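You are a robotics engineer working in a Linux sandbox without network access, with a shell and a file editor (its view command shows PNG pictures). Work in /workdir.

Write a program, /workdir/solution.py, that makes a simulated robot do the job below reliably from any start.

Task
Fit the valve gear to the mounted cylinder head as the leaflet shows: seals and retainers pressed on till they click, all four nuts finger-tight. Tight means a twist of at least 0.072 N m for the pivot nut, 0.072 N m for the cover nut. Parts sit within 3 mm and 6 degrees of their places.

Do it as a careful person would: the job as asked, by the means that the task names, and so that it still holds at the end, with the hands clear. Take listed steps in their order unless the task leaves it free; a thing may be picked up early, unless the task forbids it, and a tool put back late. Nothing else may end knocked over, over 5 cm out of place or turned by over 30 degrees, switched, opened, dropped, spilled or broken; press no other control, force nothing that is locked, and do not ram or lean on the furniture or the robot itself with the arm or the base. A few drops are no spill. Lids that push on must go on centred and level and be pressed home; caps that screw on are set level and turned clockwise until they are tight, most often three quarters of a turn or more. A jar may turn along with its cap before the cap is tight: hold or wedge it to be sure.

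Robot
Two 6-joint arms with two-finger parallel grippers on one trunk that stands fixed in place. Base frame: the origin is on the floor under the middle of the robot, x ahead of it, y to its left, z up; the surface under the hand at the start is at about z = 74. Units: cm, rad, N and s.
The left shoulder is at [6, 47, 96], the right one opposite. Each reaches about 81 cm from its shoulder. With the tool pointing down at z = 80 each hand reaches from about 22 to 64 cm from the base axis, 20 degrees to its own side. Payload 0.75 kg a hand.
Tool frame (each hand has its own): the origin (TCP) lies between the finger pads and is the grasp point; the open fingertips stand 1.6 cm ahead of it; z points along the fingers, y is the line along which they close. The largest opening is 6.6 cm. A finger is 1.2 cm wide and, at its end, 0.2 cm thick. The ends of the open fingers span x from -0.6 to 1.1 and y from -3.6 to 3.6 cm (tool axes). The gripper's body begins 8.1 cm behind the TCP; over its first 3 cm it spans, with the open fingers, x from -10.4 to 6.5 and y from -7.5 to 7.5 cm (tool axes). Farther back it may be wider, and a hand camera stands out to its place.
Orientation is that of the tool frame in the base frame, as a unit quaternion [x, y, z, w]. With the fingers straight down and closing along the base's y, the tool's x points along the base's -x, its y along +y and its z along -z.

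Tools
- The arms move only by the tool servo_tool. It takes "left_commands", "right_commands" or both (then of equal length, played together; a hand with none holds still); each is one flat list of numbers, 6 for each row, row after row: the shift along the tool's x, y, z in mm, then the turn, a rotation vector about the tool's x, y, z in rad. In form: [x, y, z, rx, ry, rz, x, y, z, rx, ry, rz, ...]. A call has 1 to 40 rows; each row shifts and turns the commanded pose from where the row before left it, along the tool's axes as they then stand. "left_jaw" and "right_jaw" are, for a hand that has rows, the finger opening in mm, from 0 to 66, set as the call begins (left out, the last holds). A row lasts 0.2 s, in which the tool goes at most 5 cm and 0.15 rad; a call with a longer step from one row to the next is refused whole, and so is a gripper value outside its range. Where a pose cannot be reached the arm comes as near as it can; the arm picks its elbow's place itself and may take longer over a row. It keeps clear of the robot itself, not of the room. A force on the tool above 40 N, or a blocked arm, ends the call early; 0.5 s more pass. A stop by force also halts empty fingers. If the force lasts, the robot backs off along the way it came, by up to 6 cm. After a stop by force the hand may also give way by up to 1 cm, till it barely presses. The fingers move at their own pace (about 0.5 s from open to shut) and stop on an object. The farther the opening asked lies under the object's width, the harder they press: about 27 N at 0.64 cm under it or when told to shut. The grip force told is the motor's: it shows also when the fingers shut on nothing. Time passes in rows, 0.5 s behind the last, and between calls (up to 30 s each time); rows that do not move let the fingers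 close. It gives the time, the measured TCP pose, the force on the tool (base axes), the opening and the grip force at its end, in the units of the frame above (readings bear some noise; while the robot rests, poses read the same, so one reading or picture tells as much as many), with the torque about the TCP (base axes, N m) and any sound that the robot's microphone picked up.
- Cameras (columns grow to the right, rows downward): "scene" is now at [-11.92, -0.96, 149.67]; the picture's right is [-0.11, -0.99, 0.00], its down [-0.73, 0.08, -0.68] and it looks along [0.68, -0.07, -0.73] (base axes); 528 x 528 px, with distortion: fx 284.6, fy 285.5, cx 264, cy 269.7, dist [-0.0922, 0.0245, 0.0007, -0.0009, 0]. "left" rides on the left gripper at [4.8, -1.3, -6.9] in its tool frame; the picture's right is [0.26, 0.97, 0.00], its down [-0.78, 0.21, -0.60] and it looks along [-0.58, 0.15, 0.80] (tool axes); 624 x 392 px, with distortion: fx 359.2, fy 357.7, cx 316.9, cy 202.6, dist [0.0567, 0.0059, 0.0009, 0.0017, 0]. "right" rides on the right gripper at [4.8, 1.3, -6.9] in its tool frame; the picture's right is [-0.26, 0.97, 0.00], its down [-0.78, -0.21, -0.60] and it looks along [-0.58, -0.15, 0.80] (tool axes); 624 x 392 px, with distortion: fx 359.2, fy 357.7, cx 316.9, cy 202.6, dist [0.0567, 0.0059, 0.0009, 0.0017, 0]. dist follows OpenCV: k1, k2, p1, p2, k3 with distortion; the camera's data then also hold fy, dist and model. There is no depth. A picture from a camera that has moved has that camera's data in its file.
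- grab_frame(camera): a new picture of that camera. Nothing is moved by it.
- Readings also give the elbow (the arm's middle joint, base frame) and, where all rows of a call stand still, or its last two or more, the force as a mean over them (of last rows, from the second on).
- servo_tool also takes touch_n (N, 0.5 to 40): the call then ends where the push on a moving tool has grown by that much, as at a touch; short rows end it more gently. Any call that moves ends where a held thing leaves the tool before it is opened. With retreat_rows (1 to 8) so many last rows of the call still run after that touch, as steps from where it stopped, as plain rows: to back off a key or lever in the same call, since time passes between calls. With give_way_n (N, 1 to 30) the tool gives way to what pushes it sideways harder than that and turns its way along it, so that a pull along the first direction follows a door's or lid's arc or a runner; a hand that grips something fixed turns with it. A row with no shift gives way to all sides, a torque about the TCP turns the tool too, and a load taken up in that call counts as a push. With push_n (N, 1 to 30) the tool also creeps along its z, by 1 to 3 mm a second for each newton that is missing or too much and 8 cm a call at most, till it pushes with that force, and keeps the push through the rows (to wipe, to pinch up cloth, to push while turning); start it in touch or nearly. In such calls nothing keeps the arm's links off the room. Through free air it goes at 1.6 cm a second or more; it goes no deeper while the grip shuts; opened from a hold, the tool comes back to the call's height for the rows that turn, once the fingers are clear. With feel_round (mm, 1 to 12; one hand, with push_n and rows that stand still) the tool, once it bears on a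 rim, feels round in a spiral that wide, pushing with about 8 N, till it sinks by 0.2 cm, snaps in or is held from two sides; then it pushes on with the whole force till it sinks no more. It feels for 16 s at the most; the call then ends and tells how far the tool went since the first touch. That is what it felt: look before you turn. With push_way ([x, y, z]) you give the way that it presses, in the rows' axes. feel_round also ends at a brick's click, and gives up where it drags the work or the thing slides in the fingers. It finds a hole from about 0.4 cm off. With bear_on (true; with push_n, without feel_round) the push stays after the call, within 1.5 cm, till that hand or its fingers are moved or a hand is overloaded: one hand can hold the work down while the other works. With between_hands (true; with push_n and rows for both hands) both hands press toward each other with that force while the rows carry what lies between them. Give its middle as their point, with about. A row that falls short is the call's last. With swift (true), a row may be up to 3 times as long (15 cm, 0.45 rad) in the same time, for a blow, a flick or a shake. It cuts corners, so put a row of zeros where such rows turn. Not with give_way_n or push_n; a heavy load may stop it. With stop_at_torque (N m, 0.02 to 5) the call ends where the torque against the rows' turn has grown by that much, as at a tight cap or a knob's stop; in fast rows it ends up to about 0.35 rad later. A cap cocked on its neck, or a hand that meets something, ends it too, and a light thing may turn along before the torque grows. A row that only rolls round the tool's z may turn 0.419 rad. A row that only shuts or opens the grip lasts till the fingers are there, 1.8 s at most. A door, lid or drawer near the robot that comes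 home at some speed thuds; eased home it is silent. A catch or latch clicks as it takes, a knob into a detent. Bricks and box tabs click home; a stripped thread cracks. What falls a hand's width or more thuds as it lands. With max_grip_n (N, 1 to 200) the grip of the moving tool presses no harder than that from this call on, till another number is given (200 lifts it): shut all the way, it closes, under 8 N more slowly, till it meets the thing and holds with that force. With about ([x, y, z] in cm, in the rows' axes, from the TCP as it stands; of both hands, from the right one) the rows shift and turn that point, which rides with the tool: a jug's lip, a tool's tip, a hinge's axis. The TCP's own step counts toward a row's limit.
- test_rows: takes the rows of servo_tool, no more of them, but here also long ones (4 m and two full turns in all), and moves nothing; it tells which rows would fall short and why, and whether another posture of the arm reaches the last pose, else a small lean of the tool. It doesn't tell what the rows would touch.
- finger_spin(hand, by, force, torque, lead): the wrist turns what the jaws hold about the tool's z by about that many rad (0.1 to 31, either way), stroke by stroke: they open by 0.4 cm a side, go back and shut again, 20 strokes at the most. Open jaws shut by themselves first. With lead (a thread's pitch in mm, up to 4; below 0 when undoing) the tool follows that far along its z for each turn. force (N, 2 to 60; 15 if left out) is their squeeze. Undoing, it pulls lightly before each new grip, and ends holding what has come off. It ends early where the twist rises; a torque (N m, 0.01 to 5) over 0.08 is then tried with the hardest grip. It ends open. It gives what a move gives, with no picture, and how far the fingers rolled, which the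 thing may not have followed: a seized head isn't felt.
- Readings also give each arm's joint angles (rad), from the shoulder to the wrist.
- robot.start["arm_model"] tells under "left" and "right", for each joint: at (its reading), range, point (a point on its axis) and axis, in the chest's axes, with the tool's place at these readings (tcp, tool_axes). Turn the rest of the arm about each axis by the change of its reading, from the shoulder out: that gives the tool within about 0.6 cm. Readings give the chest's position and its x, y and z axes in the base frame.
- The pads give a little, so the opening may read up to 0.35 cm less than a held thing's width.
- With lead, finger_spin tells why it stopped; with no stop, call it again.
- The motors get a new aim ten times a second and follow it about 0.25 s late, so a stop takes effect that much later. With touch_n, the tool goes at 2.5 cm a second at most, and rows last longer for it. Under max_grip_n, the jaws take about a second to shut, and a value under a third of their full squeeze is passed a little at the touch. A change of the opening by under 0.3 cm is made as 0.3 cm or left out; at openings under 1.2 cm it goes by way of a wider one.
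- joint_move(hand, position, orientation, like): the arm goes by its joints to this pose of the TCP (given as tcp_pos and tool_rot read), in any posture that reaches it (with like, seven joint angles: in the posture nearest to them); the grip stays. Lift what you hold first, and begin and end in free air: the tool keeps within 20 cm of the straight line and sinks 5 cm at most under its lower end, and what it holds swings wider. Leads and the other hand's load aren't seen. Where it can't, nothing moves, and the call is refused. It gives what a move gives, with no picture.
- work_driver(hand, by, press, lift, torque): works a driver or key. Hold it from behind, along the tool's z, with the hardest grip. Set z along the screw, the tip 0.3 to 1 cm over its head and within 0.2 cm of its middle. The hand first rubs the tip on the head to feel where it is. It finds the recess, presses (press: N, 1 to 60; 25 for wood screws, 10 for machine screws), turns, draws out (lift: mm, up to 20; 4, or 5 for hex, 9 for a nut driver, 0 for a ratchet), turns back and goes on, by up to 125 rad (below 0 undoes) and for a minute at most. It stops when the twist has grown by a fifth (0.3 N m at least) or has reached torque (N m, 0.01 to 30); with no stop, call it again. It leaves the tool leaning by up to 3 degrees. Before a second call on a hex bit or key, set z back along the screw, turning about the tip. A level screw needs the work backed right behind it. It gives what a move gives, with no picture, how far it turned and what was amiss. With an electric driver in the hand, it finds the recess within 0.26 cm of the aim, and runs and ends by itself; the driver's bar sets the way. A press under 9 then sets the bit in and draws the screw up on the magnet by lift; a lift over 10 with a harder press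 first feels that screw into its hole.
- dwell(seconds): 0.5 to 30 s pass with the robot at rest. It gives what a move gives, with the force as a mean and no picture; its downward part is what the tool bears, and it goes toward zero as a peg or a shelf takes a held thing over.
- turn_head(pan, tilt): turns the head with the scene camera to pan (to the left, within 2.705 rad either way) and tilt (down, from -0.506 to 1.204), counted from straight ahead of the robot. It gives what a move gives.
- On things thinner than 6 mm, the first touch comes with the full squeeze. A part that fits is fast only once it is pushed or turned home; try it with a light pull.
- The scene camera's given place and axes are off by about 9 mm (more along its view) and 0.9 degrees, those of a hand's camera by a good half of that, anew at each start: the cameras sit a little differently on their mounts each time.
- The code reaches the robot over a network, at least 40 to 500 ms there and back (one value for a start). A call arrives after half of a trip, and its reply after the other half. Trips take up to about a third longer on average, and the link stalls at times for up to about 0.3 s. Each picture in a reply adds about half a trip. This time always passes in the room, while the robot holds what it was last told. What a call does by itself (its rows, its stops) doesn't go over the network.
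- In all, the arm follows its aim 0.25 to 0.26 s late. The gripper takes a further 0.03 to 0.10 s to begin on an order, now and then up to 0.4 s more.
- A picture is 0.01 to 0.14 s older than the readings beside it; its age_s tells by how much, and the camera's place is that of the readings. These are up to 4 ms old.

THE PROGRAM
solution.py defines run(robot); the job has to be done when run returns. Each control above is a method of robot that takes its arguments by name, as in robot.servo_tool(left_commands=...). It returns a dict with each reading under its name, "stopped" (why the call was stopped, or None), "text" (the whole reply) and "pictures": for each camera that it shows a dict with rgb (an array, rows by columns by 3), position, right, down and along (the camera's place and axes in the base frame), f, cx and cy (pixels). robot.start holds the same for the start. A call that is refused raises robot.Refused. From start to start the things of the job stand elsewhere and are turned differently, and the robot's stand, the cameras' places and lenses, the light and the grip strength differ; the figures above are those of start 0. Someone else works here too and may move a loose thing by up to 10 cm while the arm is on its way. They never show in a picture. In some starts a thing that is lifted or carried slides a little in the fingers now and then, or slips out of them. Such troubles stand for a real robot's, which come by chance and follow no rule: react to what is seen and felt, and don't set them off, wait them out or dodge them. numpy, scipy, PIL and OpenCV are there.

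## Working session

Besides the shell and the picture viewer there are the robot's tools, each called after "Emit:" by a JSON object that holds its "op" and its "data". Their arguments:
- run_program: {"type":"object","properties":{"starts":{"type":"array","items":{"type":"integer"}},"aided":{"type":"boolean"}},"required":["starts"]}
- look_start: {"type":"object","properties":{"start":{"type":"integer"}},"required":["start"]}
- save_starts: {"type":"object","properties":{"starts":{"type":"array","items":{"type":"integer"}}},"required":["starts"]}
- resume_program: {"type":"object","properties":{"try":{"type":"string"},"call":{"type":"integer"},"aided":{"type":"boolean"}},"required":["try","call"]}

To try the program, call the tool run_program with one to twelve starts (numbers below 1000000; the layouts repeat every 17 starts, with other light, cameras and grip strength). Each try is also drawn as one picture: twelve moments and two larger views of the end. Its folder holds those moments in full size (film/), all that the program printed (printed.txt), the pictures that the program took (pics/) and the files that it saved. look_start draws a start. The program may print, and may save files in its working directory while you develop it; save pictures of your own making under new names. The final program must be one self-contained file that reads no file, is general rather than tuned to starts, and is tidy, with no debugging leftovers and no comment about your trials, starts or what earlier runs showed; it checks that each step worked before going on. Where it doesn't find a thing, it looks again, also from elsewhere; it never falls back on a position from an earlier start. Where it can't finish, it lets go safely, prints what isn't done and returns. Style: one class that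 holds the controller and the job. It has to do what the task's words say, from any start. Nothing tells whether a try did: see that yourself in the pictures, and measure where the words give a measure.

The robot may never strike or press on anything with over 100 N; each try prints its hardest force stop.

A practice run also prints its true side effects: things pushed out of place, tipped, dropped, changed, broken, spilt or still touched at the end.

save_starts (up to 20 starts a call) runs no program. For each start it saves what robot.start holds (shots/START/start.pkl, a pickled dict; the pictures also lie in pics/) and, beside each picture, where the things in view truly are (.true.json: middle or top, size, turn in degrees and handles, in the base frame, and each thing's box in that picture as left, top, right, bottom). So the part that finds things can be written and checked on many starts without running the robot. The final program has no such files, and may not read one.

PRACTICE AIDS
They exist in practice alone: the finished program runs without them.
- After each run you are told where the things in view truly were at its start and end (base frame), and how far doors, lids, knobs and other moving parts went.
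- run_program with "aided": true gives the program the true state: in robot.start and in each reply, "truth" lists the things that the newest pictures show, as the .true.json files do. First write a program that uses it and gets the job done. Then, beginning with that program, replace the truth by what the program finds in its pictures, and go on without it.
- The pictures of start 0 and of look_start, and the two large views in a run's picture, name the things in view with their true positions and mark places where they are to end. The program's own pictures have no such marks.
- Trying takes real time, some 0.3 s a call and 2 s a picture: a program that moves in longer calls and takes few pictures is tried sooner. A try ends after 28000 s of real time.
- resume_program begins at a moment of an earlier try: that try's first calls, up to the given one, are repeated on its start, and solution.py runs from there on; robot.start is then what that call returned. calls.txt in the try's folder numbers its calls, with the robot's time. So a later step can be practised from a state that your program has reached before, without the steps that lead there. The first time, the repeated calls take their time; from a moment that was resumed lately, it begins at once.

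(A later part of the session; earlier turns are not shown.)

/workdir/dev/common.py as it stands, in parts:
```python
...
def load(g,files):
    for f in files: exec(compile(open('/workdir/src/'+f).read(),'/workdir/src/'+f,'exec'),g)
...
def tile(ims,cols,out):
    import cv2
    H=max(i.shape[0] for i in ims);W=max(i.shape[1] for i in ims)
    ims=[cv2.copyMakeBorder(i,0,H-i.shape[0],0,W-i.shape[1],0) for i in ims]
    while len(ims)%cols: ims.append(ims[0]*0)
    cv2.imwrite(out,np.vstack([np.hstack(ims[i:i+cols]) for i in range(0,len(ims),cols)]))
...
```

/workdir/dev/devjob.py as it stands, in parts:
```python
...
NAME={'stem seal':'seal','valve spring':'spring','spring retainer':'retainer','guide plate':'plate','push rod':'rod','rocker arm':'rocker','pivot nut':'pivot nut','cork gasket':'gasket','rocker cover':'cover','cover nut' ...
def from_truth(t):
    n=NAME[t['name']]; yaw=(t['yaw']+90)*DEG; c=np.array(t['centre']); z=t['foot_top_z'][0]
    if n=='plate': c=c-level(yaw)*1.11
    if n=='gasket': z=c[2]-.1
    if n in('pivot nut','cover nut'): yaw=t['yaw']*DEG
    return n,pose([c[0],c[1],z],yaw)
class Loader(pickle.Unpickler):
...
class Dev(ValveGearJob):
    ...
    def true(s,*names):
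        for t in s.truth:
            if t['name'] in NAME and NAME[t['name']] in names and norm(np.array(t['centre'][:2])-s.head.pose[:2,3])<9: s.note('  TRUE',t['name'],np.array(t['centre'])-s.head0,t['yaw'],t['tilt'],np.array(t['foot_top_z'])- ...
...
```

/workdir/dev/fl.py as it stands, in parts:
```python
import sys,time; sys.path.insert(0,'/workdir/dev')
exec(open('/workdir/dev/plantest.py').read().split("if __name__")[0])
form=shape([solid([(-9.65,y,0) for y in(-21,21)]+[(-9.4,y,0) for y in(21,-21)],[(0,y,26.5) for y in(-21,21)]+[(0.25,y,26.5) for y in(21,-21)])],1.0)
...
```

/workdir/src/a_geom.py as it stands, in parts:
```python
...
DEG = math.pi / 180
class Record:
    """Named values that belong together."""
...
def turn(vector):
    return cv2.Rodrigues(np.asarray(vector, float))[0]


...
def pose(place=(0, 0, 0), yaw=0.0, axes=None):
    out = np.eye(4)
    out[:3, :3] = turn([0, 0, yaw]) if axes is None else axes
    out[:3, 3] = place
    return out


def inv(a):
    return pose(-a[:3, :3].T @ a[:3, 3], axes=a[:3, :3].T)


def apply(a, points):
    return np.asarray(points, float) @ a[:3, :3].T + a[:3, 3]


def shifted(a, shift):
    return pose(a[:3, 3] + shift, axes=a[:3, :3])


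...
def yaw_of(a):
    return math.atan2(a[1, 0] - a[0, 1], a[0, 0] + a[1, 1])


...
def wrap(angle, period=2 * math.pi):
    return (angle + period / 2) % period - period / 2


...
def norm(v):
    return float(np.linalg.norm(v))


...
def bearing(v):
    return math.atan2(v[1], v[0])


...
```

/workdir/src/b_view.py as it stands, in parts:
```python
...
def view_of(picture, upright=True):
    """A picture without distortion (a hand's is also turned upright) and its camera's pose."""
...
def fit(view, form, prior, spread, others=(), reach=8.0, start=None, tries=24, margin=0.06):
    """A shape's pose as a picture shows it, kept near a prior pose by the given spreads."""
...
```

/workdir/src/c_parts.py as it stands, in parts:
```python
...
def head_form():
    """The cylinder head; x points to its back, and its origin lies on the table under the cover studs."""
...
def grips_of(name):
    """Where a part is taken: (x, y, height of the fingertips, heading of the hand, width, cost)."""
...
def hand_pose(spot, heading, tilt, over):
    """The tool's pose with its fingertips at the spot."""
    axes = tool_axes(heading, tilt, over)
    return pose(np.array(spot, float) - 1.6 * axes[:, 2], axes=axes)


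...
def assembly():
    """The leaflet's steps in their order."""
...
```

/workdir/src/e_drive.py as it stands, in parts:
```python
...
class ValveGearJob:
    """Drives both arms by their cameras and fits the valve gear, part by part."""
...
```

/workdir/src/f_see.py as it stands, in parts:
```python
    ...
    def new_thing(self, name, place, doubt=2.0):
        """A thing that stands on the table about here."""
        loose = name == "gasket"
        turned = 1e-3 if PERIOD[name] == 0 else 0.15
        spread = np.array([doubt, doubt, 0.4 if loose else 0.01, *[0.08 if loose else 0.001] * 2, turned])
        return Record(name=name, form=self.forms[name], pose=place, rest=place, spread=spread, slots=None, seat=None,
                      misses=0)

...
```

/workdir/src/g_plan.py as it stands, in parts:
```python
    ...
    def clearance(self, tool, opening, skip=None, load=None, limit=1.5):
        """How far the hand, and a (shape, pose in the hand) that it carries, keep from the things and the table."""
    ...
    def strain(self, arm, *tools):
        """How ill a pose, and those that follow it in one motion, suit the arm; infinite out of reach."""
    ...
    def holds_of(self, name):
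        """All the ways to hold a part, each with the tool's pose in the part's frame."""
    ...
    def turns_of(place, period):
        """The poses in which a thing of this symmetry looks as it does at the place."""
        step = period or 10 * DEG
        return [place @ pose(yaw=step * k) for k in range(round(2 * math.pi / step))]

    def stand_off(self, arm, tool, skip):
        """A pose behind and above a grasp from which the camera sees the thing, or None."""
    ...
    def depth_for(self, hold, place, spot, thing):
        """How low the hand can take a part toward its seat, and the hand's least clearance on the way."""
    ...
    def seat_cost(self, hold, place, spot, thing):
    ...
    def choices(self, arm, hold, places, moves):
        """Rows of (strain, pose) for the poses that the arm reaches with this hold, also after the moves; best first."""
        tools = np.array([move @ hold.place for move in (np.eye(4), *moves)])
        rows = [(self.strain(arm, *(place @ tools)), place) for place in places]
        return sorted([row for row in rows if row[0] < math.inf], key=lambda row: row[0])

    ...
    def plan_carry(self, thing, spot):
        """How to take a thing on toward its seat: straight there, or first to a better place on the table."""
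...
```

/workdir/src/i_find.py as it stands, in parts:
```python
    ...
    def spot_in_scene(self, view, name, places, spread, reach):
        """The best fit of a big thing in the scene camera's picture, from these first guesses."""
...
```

```bash
cd /workdir; cat > dev/plantest.py <<'E'
exec(open('/workdir/dev/devjob.py').read())
def truth_of(k):
    T={}
    for f in glob.glob(f'/workdir/shots/{k}/pics/*.true.json'):
        d=json.load(open(f)); T.update({str(t['centre']):t for t in (d if isinstance(d,list) else d.get('things',d))})
    for r in glob.glob('/workdir/runs/01[46]_start*'):
        if int(r.split('start')[1])%17==k:
            for f in sorted(glob.glob(r+'/v*.pkl'))[:8 if '014' in r else 99]: T.update({str(t['centre']):t for t in Loader(open(f,'rb')).load()['truth']})
    return list(T.values())
def setup(k):
    J=ValveGearJob(Record(start=pickle.load(open(f'/workdir/shots/{k}/start.pkl','rb')))); J.note=lambda *a:None
    R=truth_of(k); T=[from_truth(t) for t in R if t['name'] in NAME]; rods=[p[:3,3] for n,p in T if n=='rod']; c=np.mean(rods,0); c[2]=74
    if len(rods)==1: c[1]=round((c[1]-22-2)/5)*5+24
    J.head=J.new_thing('head',pose(c+[9.5,-22,0])); J.things=[J.head,J.new_thing('stand',pose(c)),J.new_thing('sticks',J.head.pose@pose([3,-19,0],np.pi*0))]+[J.new_thing(n,p) for n,p in T]
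    view=view_of(J.robot.start['pictures']['scene'],False); f=fit(view,head_form(),J.head.pose,[1.5,1.5,1,.02,.02,.02],reach=8); view.pose=J.head.pose@inv(f.pose)@view.pose
    b=J.spot_in_scene(view,"leaflet",[J.head.pose@pose([x,y,0],yaw*DEG) for x in(22,30) for y in(-12,0,12) for yaw in range(-20,21,4)],[2,2,.3,.01,.01,.1],24)
    J.things.append(J.new_thing('leaflet',b.pose))
    for t in J.things:
        if t.name=='rod': t.rise=3.4
    return J
if __name__=='__main__':
  for k in map(int,sys.argv[1:]):
    J=setup(k); print('== layout',k,J.head.pose[:2,3],len(J.things)-4,'parts'); T0=time.time()
    for step in assembly():
        for spot in step:
            c=[t for t in J.things if t.name==spot.name and t.seat is None]
            if not c: t=J.new_thing(spot.name,J.head.pose@spot.place); t.seat=spot; J.things.append(t); continue
            thing=max(c,key=lambda t:t.pose[1,3]*np.sign(spot.place[1,3])); out=''; t0=time.time(); at=thing.pose[:2,3]-J.head.pose[:2,3]; worst=0
            for leg in range(3):
                p=J.plan_carry(thing,spot)
                if p is None: out+=' NONE yaw %d'%np.degrees(yaw_of(thing.pose)); worst=99; break
                hd=lambda P:round(np.degrees(bearing((P@p.hold.place)[:3,0]*(1 if p.hold.over else -1)))); worst=max(worst,p.cost-2.5*(not p.final))
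                out+=' [%s t%d %s c%.1f at%s h%d>%d'%(p.arm.name[0],round(p.hold.tilt/DEG),'AB'[p.hold.over],p.cost,apply(p.hold.place,[0,0,1.6])[:2].round(1),hd(p.start),hd(p.end))
                if p.final: out+=' drop %.1f]'%(J.depth_for(p.hold,p.end,spot,thing)[0]-spot.place[2,3]); break
                out+=' STAGE]'; thing.pose=p.end
            thing.pose=J.head.pose@spot.place; thing.seat=spot
            if worst>4.5 or time.time()-t0>20: print('  %-9s %4.1fs'%(spot.name,time.time()-t0),at.round(1),out)
    print('  total %.0f s'%(time.time()-T0))
E
export OMP_NUM_THREADS=1 OPENBLAS_NUM_THREADS=1; time (python dev/plantest.py 0 1 2 3 4 5 6 7 > /tmp/a.txt 2>&1 & python dev/plantest.py 8 9 10 11 12 13 14 15 16 > /tmp/b.txt 2>&1; wait); cat /tmp/a.txt /tmp/b.txt | cut -c1-170
```

```text
== layout 0 [45. -3.] 17 parts
  total 29 s
== layout 1 [50. 22.] 17 parts
  rocker     0.1s [11.1 -1.1]  NONE yaw 68
  total 28 s
== layout 2 [55.  2.] 17 parts
  plate      0.2s [-12.1 -33.3]  NONE yaw -168
  pivot nut  1.6s [ 0.4 12.8]  [l t35 A c4.9 at[0. 0.] h-23>-10 drop 0.8]
  total 11 s
== layout 3 [55.  7.] 17 parts
  gasket     6.5s [  2.9 -15.9]  [r t40 B c5.5 at[-4.7 -2.3] h92>90 drop 2.0]
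  total 17 s
== layout 4 [50.  7.] 19 parts
  retainer   1.2s [11.4 -2.2]  NONE yaw -111
  total 15 s
== layout 5 [45. -8.] 17 parts
  cover      0.5s [ 6.  29.9]  NONE yaw -172
  total 26 s
== layout 6 [50. 22.] 16 parts
  total 20 s
== layout 7 [50. -8.] 17 parts
  pivot nut  0.7s [ 9.4 -1.3]  NONE yaw 134
  total 22 s
== layout 8 [50.  2.] 17 parts
  rocker     0.4s [ 9.  -3.1]  NONE yaw 71
  total 29 s
== layout 9 [55. -3.] 17 parts
  plate      0.3s [ -7.8 -35.2]  NONE yaw 97
  gasket     6.8s [  3.6 -17.8]  [r t35 B c5.8 at[ 4.5 -3.5] h70>75 drop 2.6]
  total 21 s
== layout 10 [55. -8.] 17 parts
  cover      1.6s [ 9.4 23.8]  [l t25 A c8.4 at[0.  5.8] h-7>-75 STAGE] [r t30 B c1.2 at[0. 0.] h15>0 drop 0.2]
  total 19 s
== layout 11 [45.  2.] 16 parts
  total 17 s
== layout 12 [45.  2.] 17 parts
  total 19 s
== layout 13 [50.  7.] 16 parts
  rocker     0.1s [ 12.6 -23.7]  NONE yaw 96
  total 24 s
== layout 14 [ 50. -18.] 17 parts
  seal       1.3s [12.2 15. ]  NONE yaw -117
  rocker     1.0s [-0.8 -8.6]  NONE yaw -6
  pivot nut  2.2s [7.9 3.9]  NONE yaw -75
  cover nut  1.8s [ 8.7 11.1]  NONE yaw -1
  total 30 s
== layout 15 [50. 22.] 16 parts
  cover nut  2.6s [10.  -7.8]  NONE yaw 25
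  total 21 s
== layout 16 [55. -3.] 16 parts
  plate      0.5s [-18.5 -14.6]  NONE yaw -29
  total 14 s
real	3m24.108s
user	6m16.734s
sys	0m0.623s
```

```bash
cd /workdir; cat > dev/plandbg.py <<'E'
src=open('/workdir/dev/plantest.py').read().split("if __name__")[0]; exec(src)
import collections
for a in sys.argv[1:]:
    k,name,x=a.split(':'); name=name.replace('_',' '); J=setup(int(k))
    for spot in [s for st in assembly() for s in st]:
        if spot.name==name: break
        c=[t for t in J.things if t.name==spot.name and t.seat is None]
        t=c[0] if c else J.new_thing(spot.name,np.eye(4)); t.pose=J.head.pose@spot.place; t.seat=spot
        if not c: J.things.append(t)
    thing=min([t for t in J.things if t.name==name],key=lambda t:abs(t.pose[0,3]-J.head.pose[0,3]-float(x)))
    C=collections.Counter(); best=[]
    for arm in J.arms:
        for hold in J.holds_of(name):
            for cost,at in J.choices(arm,hold,J.turns_of(thing.pose,PERIOD[name]),[pose(2*UP)]):
                tool=at@hold.place; keep=J.things; gaps={}
                for t in keep:
                    J.things=[t]; g=J.clearance(tool,hold.width+.7)
                    if g<.3: gaps[t.name+('*' if t is thing else '')]=round(g,2)
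                J.things=[]; g=J.clearance(tool,hold.width+.7); J.things=keep
                if g<.3: gaps={'table':round(g,2)}
                C[tuple(gaps) or ('ok' if J.stand_off(arm,tool,thing) is not None else 'no standoff')]+=1
                best.append((min(gaps.values(),default=1),arm.name[0],round(hold.tilt/DEG),'AB'[hold.over],round(np.degrees(bearing(tool[:3,0]*(1 if hold.over else -1)))),gaps))
    F=collections.Counter()
    for arm in J.arms:
        for hold in J.holds_of(name):
            for cost,at in J.choices(arm,hold,J.turns_of(J.head.pose@spot.place,spot.period),[pose(UP*(spot.entry+1.3-spot.place[2,3]))])[:2]: F[J.seat_cost(hold,at,spot,thing)<99]+=1
    print(a,thing.pose[:2,3],dict(C),'fit',dict(F)); print('    ',sorted(best,key=lambda b:-b[0])[:2])
E
python dev/plandbg.py 1:rocker:11.1 2:plate:0 4:retainer:11.4 5:cover:0 7:pivot_nut:9.4 8:rocker:9 9:plate:0 13:rocker:12.6 14:seal:12.2 14:rocker:-.8 14:pivot_nut:7.9 14:cover_nut:8.7 15:cover_nut:10 16:plate:0 2>&1 | sed 's/np.float64//g' | cut -c1-260
```

```text
1:rocker:11.1 [61.1 20.9] {} fit {np.True_: 70}
     []
2:plate:0 [ 42.89 -31.27] {'ok': 50, ('plate*',): 38, ('table',): 8} fit {False: 16}
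     [(1, 'r', 0, 'A', -168, {}), (1, 'r', 0, 'B', -168, {})]
4:retainer:11.4 [61.4  4.8] {('head',): 23, ('head', 'spring', 'seal'): 12, ('head', 'spring'): 3, ('table',): 12} fit {np.True_: 45, False: 16}
     [((-0.04), 'l', 50, 'A', -1, {'table': (-0.04)}), ((-0.04), 'l', 50, 'A', -71, {'table': (-0.04)})]
5:cover:0 [51.  21.9] {'ok': 58, ('cover*',): 118} fit {np.True_: 130}
     [(1, 'l', 0, 'A', -172, {}), (1, 'l', 0, 'B', -172, {})]
7:pivot_nut:9.4 [59.4 -9.3] {('head', 'rod', 'rocker', 'plate', 'pivot nut*'): 3, ('head', 'rod', 'rocker', 'spring', 'plate', 'pivot nut*'): 2, ('head', 'spring', 'rod', 'rocker', 'plate', 'seal', 'pivot nut*'): 5, ('head', 'spring', 'rod', 'rocker', 'plate',
     [((0.03), 'r', 50, 'A', -16, {'table': (0.03)}), ((-0.38), 'r', 50, 'B', -16, {'table': (-0.38)})]
8:rocker:9 [59.  -1.1] {('head',): 7, ('table',): 4, ('head', 'rocker*'): 1} fit {np.True_: 44}
     [((-0.04), 'r', 50, 'A', 71, {'table': (-0.04)}), ((-0.04), 'r', 50, 'A', 71, {'table': (-0.04)})]
9:plate:0 [ 47.24 -38.2 ] {'ok': 55, ('plate*',): 45, ('table',): 9} fit {False: 22}
     [(1, 'r', 0, 'A', 97, {}), (1, 'r', 0, 'B', 97, {})]
13:rocker:12.6 [ 62.6 -16.7] {} fit {np.True_: 44}
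     []
14:seal:12.2 [62.2 -3. ] {('head',): 12, ('head', 'spring'): 4, ('table',): 8} fit {np.True_: 32, False: 16}
     [((-0.0), 'r', 40, 'A', 53, {'head': (-0.0)}), ((-0.04), 'r', 50, 'A', 13, {'table': (-0.04)})]
14:rocker:-.8 [ 49.2 -26.6] {('head', 'spring', 'retainer'): 2, ('head', 'spring', 'rod', 'retainer'): 4, ('head', 'spring', 'seal', 'retainer'): 11, ('head', 'spring'): 3, ('head',): 11, ('table',): 4, ('head', 'rod', 'plate'): 11, ('head', 'spring', 'rod', '
     [((-0.04), 'r', 50, 'A', -6, {'table': (-0.04)}), ((-0.04), 'r', 50, 'A', -6, {'table': (-0.04)})]
14:pivot_nut:7.9 [ 57.9 -14.1] {('head', 'rod', 'plate', 'pivot nut*'): 1, ('head', 'spring', 'rod', 'rocker', 'retainer', 'pivot nut*'): 2, ('head', 'rod', 'rocker', 'plate', 'pivot nut*'): 8, ('head', 'spring', 'rod', 'rocker', 'plate', 'pivot nut*'): 1, ('h
     [((0.03), 'r', 50, 'A', 75, {'table': (0.03)}), ((0.03), 'r', 50, 'A', 15, {'table': (0.03)})]
14:cover_nut:8.7 [58.7 -6.9] {('head', 'gasket', 'cover', 'cover nut*'): 2, ('head', 'spring', 'rocker', 'plate', 'gasket', 'cover', 'seal', 'retainer', 'pivot nut', 'cover nut*'): 4, ('head', 'rocker', 'gasket', 'cover', 'pivot nut', 'cover nut*'): 1, ('head'
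     [((-1.24), 'r', 20, 'A', 29, {'head': (-1.24), 'gasket': (-0.13), 'cover': (-0.75), 'cover nut*': (0.23)}), ((-1.46), 'r', 25, 'A', 29, {'head': (-1.46), 'gasket': (-0.13), 'cover': (-1.38), 'cover nut*': (0.2)})]
15:cover_nut:10 [60.  14.2] {('head', 'gasket', 'cover', 'cover nut*'): 2, ('head', 'plate', 'gasket', 'cover', 'cover nut*'): 1, ('head', 'spring', 'gasket', 'cover', 'retainer', 'cover nut*'): 1, ('head', 'rod', 'rocker', 'plate', 'gasket', 'cover', 'pivot n
     [((0.06), 'l', 50, 'A', -65, {'table': (0.06)}), ((0.06), 'l', 50, 'A', -5, {'table': (0.06)})]
16:plate:0 [ 36.54 -17.64] {'ok': 62, ('plate*',): 55, ('table',): 10, ('head', 'plate*'): 3} fit {False: 22}
     [(1, 'r', 0, 'A', -30, {}), (1, 'r', 0, 'B', -30, {})]
```

```bash
cd /workdir; cat > dev/plandbg2.py <<'E'
src=open('/workdir/dev/plantest.py').read().split("if __name__")[0]; exec(src)
for a in sys.argv[1:]:
    k,name,x=a.split(':'); name=name.replace('_',' '); J=setup(int(k))
    thing=min([t for t in J.things if t.name==name],key=lambda t:abs(t.pose[0,3]-J.head.pose[0,3]-float(x)))
    J.things=[t for t in J.things if norm((t.pose-thing.pose)[:2,3])<36 and (t.name in('head','leaflet','cover','stand','rod'))]
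    x,y,z,h0,w,_=grips_of(name)[0]; out={}
    hs={'rocker':[yaw_of(thing.pose)+d*DEG+s for d in range(-40,41,10) for s in(0,np.pi)]}.get(name,np.arange(-180,180,10)*DEG)
    for arm,h,tilt,over,lean in itertools.product(J.arms,hs,np.arange(0,56,4)*DEG,(0,1),(0,-8,8,-16,16)):
        zz=max(z,.56*math.sin(tilt)+.1+(w+.6)/2*abs(math.sin(lean*DEG)))
        tool=hand_pose(thing.pose[:3,3]+zz*UP,h,tilt,over)@pose([0,0,1.6],axes=turn([lean*DEG,0,0]))@pose([0,0,-1.6])
        if J.strain(arm,tool,shifted(tool,1.5*UP))==math.inf: continue
        keep=J.things; J.things=[]; tb=J.clearance(tool,w+.6); J.things=keep
        if tb<-.3: continue
        keepT=TABLE; g=min(J.clearance(tool,w+.6,thing),9)
        key=abs(lean); row=(round(g,2),arm.name[0],'h%d'%np.degrees(wrap(h)),'t%d'%round(tilt/DEG),'AB'[over],lean,'skew %d'%np.degrees(wrap(h-yaw_of(thing.pose),np.pi)) if name=='rocker' else '','tb%.1f'%tb)
        out[key]=max(out.get(key,(-9,)),row)
    print(a,thing.pose[:2,3],*[' '.join(map(str,v))+' |' for k,v in sorted(out.items())])
E
python dev/plandbg2.py 1:rocker:11.1 4:retainer:11.4 7:pivot_nut:9.4 8:rocker:9 13:rocker:12.6 > /tmp/a.txt & python dev/plandbg2.py 14:seal:12.2 14:rocker:-.8 14:pivot_nut:7.9 14:cover_nut:8.7 15:cover_nut:10 >/tmp/b.txt; wait; cat /tmp/a.txt /tmp/b.txt; ls runs/015_start0/film | head -20
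```

```text
1:rocker:11.1 [61.1 20.9] 0.43 l h-81 t8 B 0 skew 30 tb1.5 | 0.61 l h-112 t36 A -8 skew 0 tb1.5 | 1.14 l h-142 t16 A -16 skew -30 tb1.5 |
4:retainer:11.4 [61.4  4.8] -1.38 l h-29 t32 A 0  tb1.5 | -1.07 l h-49 t36 B -8  tb1.5 | -0.75 l h-40 t36 B -16  tb1.5 |
7:pivot_nut:9.4 [59.4 -9.3] -0.59 r h80 t48 A 0  tb0.4 | 0.07 r h99 t48 A 8  tb0.2 | 0.07 r h109 t44 A 16  tb0.5 |
8:rocker:9 [59.  -1.1] -0.5 r h71 t48 A 0 skew 0 tb0.3 | -0.5 r h81 t48 A 8 skew 10 tb0.2 | -0.31 r h90 t48 A 16 skew 20 tb-0.1 |
13:rocker:12.6 [ 62.6 -16.7] 1.5 r h86 t40 B 0 skew -10 tb1.5 | 1.5 r h96 t40 B -8 skew 0 tb1.5 | 1.5 r h96 t8 B -16 skew 0 tb1.5 |
14:seal:12.2 [62.2 -3. ] -0.29 r h20 t44 A 0  tb1.0 | 0.41 r h29 t44 A 8  tb0.8 | 0.72 r h40 t40 A 16  tb1.1 |
14:rocker:-.8 [ 49.2 -26.6] 0.05 r h134 t44 A 0 skew -39 tb1.0 | 0.17 r h134 t48 A 8 skew -39 tb0.2 | 0.43 r h134 t44 B -16 skew -39 tb0.4 |
14:pivot_nut:7.9 [ 57.9 -14.1] -1.03 r h99 t16 B 0  tb1.5 | -0.88 r h70 t16 B 8  tb1.5 | -0.65 r h49 t16 B 16  tb1.5 |
14:cover_nut:8.7 [58.7 -6.9] -0.47 r h9 t24 B 0  tb1.5 | -0.22 r h20 t24 A 8  tb1.5 | -0.03 r h20 t32 B -16  tb1.5 |
15:cover_nut:10 [60.  14.2] -0.05 l h9 t16 B 0  tb1.5 | 0.11 l h-80 t8 B 8  tb1.5 | 0.61 l h99 t0 A 16  tb1.5 |
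00_0s.png
01_57s.png
02_110s.png
03_155s.png
04_250s.png
05_393s.png
06_601s.png
07_783s.png
08_967s.png
09_1133s.png
10_1397s.png
11_1726s.png
```

```bash
cd /workdir; python - <<'E'
import sys; sys.path.insert(0,'dev')
from common import *
import cv2
fs=sorted(glob.glob('runs/015_start0/film/*.png')); print(cv2.imread(fs[0]).shape)
tile([cv2.imread(fs[k]) for k in (3,5,8,10)],2,'/tmp/m.png')
s=pickle.load(open('shots/0/start.pkl','rb')); m=s['arm_model']['left']; print(np.array(m['range']).T, m['tcp'], m['point'])
E
cat dev/gripview.py
```

```text
(400, 640, 3)
[[-3.05 -1.82  0.    0.03 -3.05 -1.83 -3.05]
 [ 3.05  1.22  0.    3.11  3.05  2.2   3.05]] [27.76, 8.61, 11.9] [[6.0, 47.0, -4.81], [6.0, 47.0, 0.0], [6.0, 47.0, 0.0], [13.29, 34.13, 26.77], [23.0, 16.98, 30.17], [27.86, 8.41, 31.88], [27.8, 8.51, 21.4]]
import sys; sys.path.insert(0,'/workdir/dev')
exec(open('/workdir/dev/partfit.py').read().split("def G(g)")[0])
def box(x0,x1,y0,y1,z0,z1): return prism([(x0,y0),(x1,y0),(x1,y1),(x0,y1)],z0,z1)
ims=[]
for i in(38,39,41,42):
    v=V(i); r=shots[i]['r']; q=np.array(r['left_joint angles'])[IDX]; P,R=KK['left'].fk(q+OFF['left']); T=pose(P,axes=R)
    B=[box(-1.6,2.6,-7.5,7.5,-11.1,-8.1),box(3.4,6.5,-2.7,.1,-9.5,-6.3),box(-10.4,-1.6,-5,5,-14,-10.4)]
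    pix=[project(v,apply(T,shape([b],.15).points)) for b in B]+[project(v,apply(T,shape(finger_shape(r['left_grip_width']).solids[:1]).points))]
    ims.append(draw(v,pix,1.5,gamma=.6))
tile(ims,2,'dev/a.png')
```

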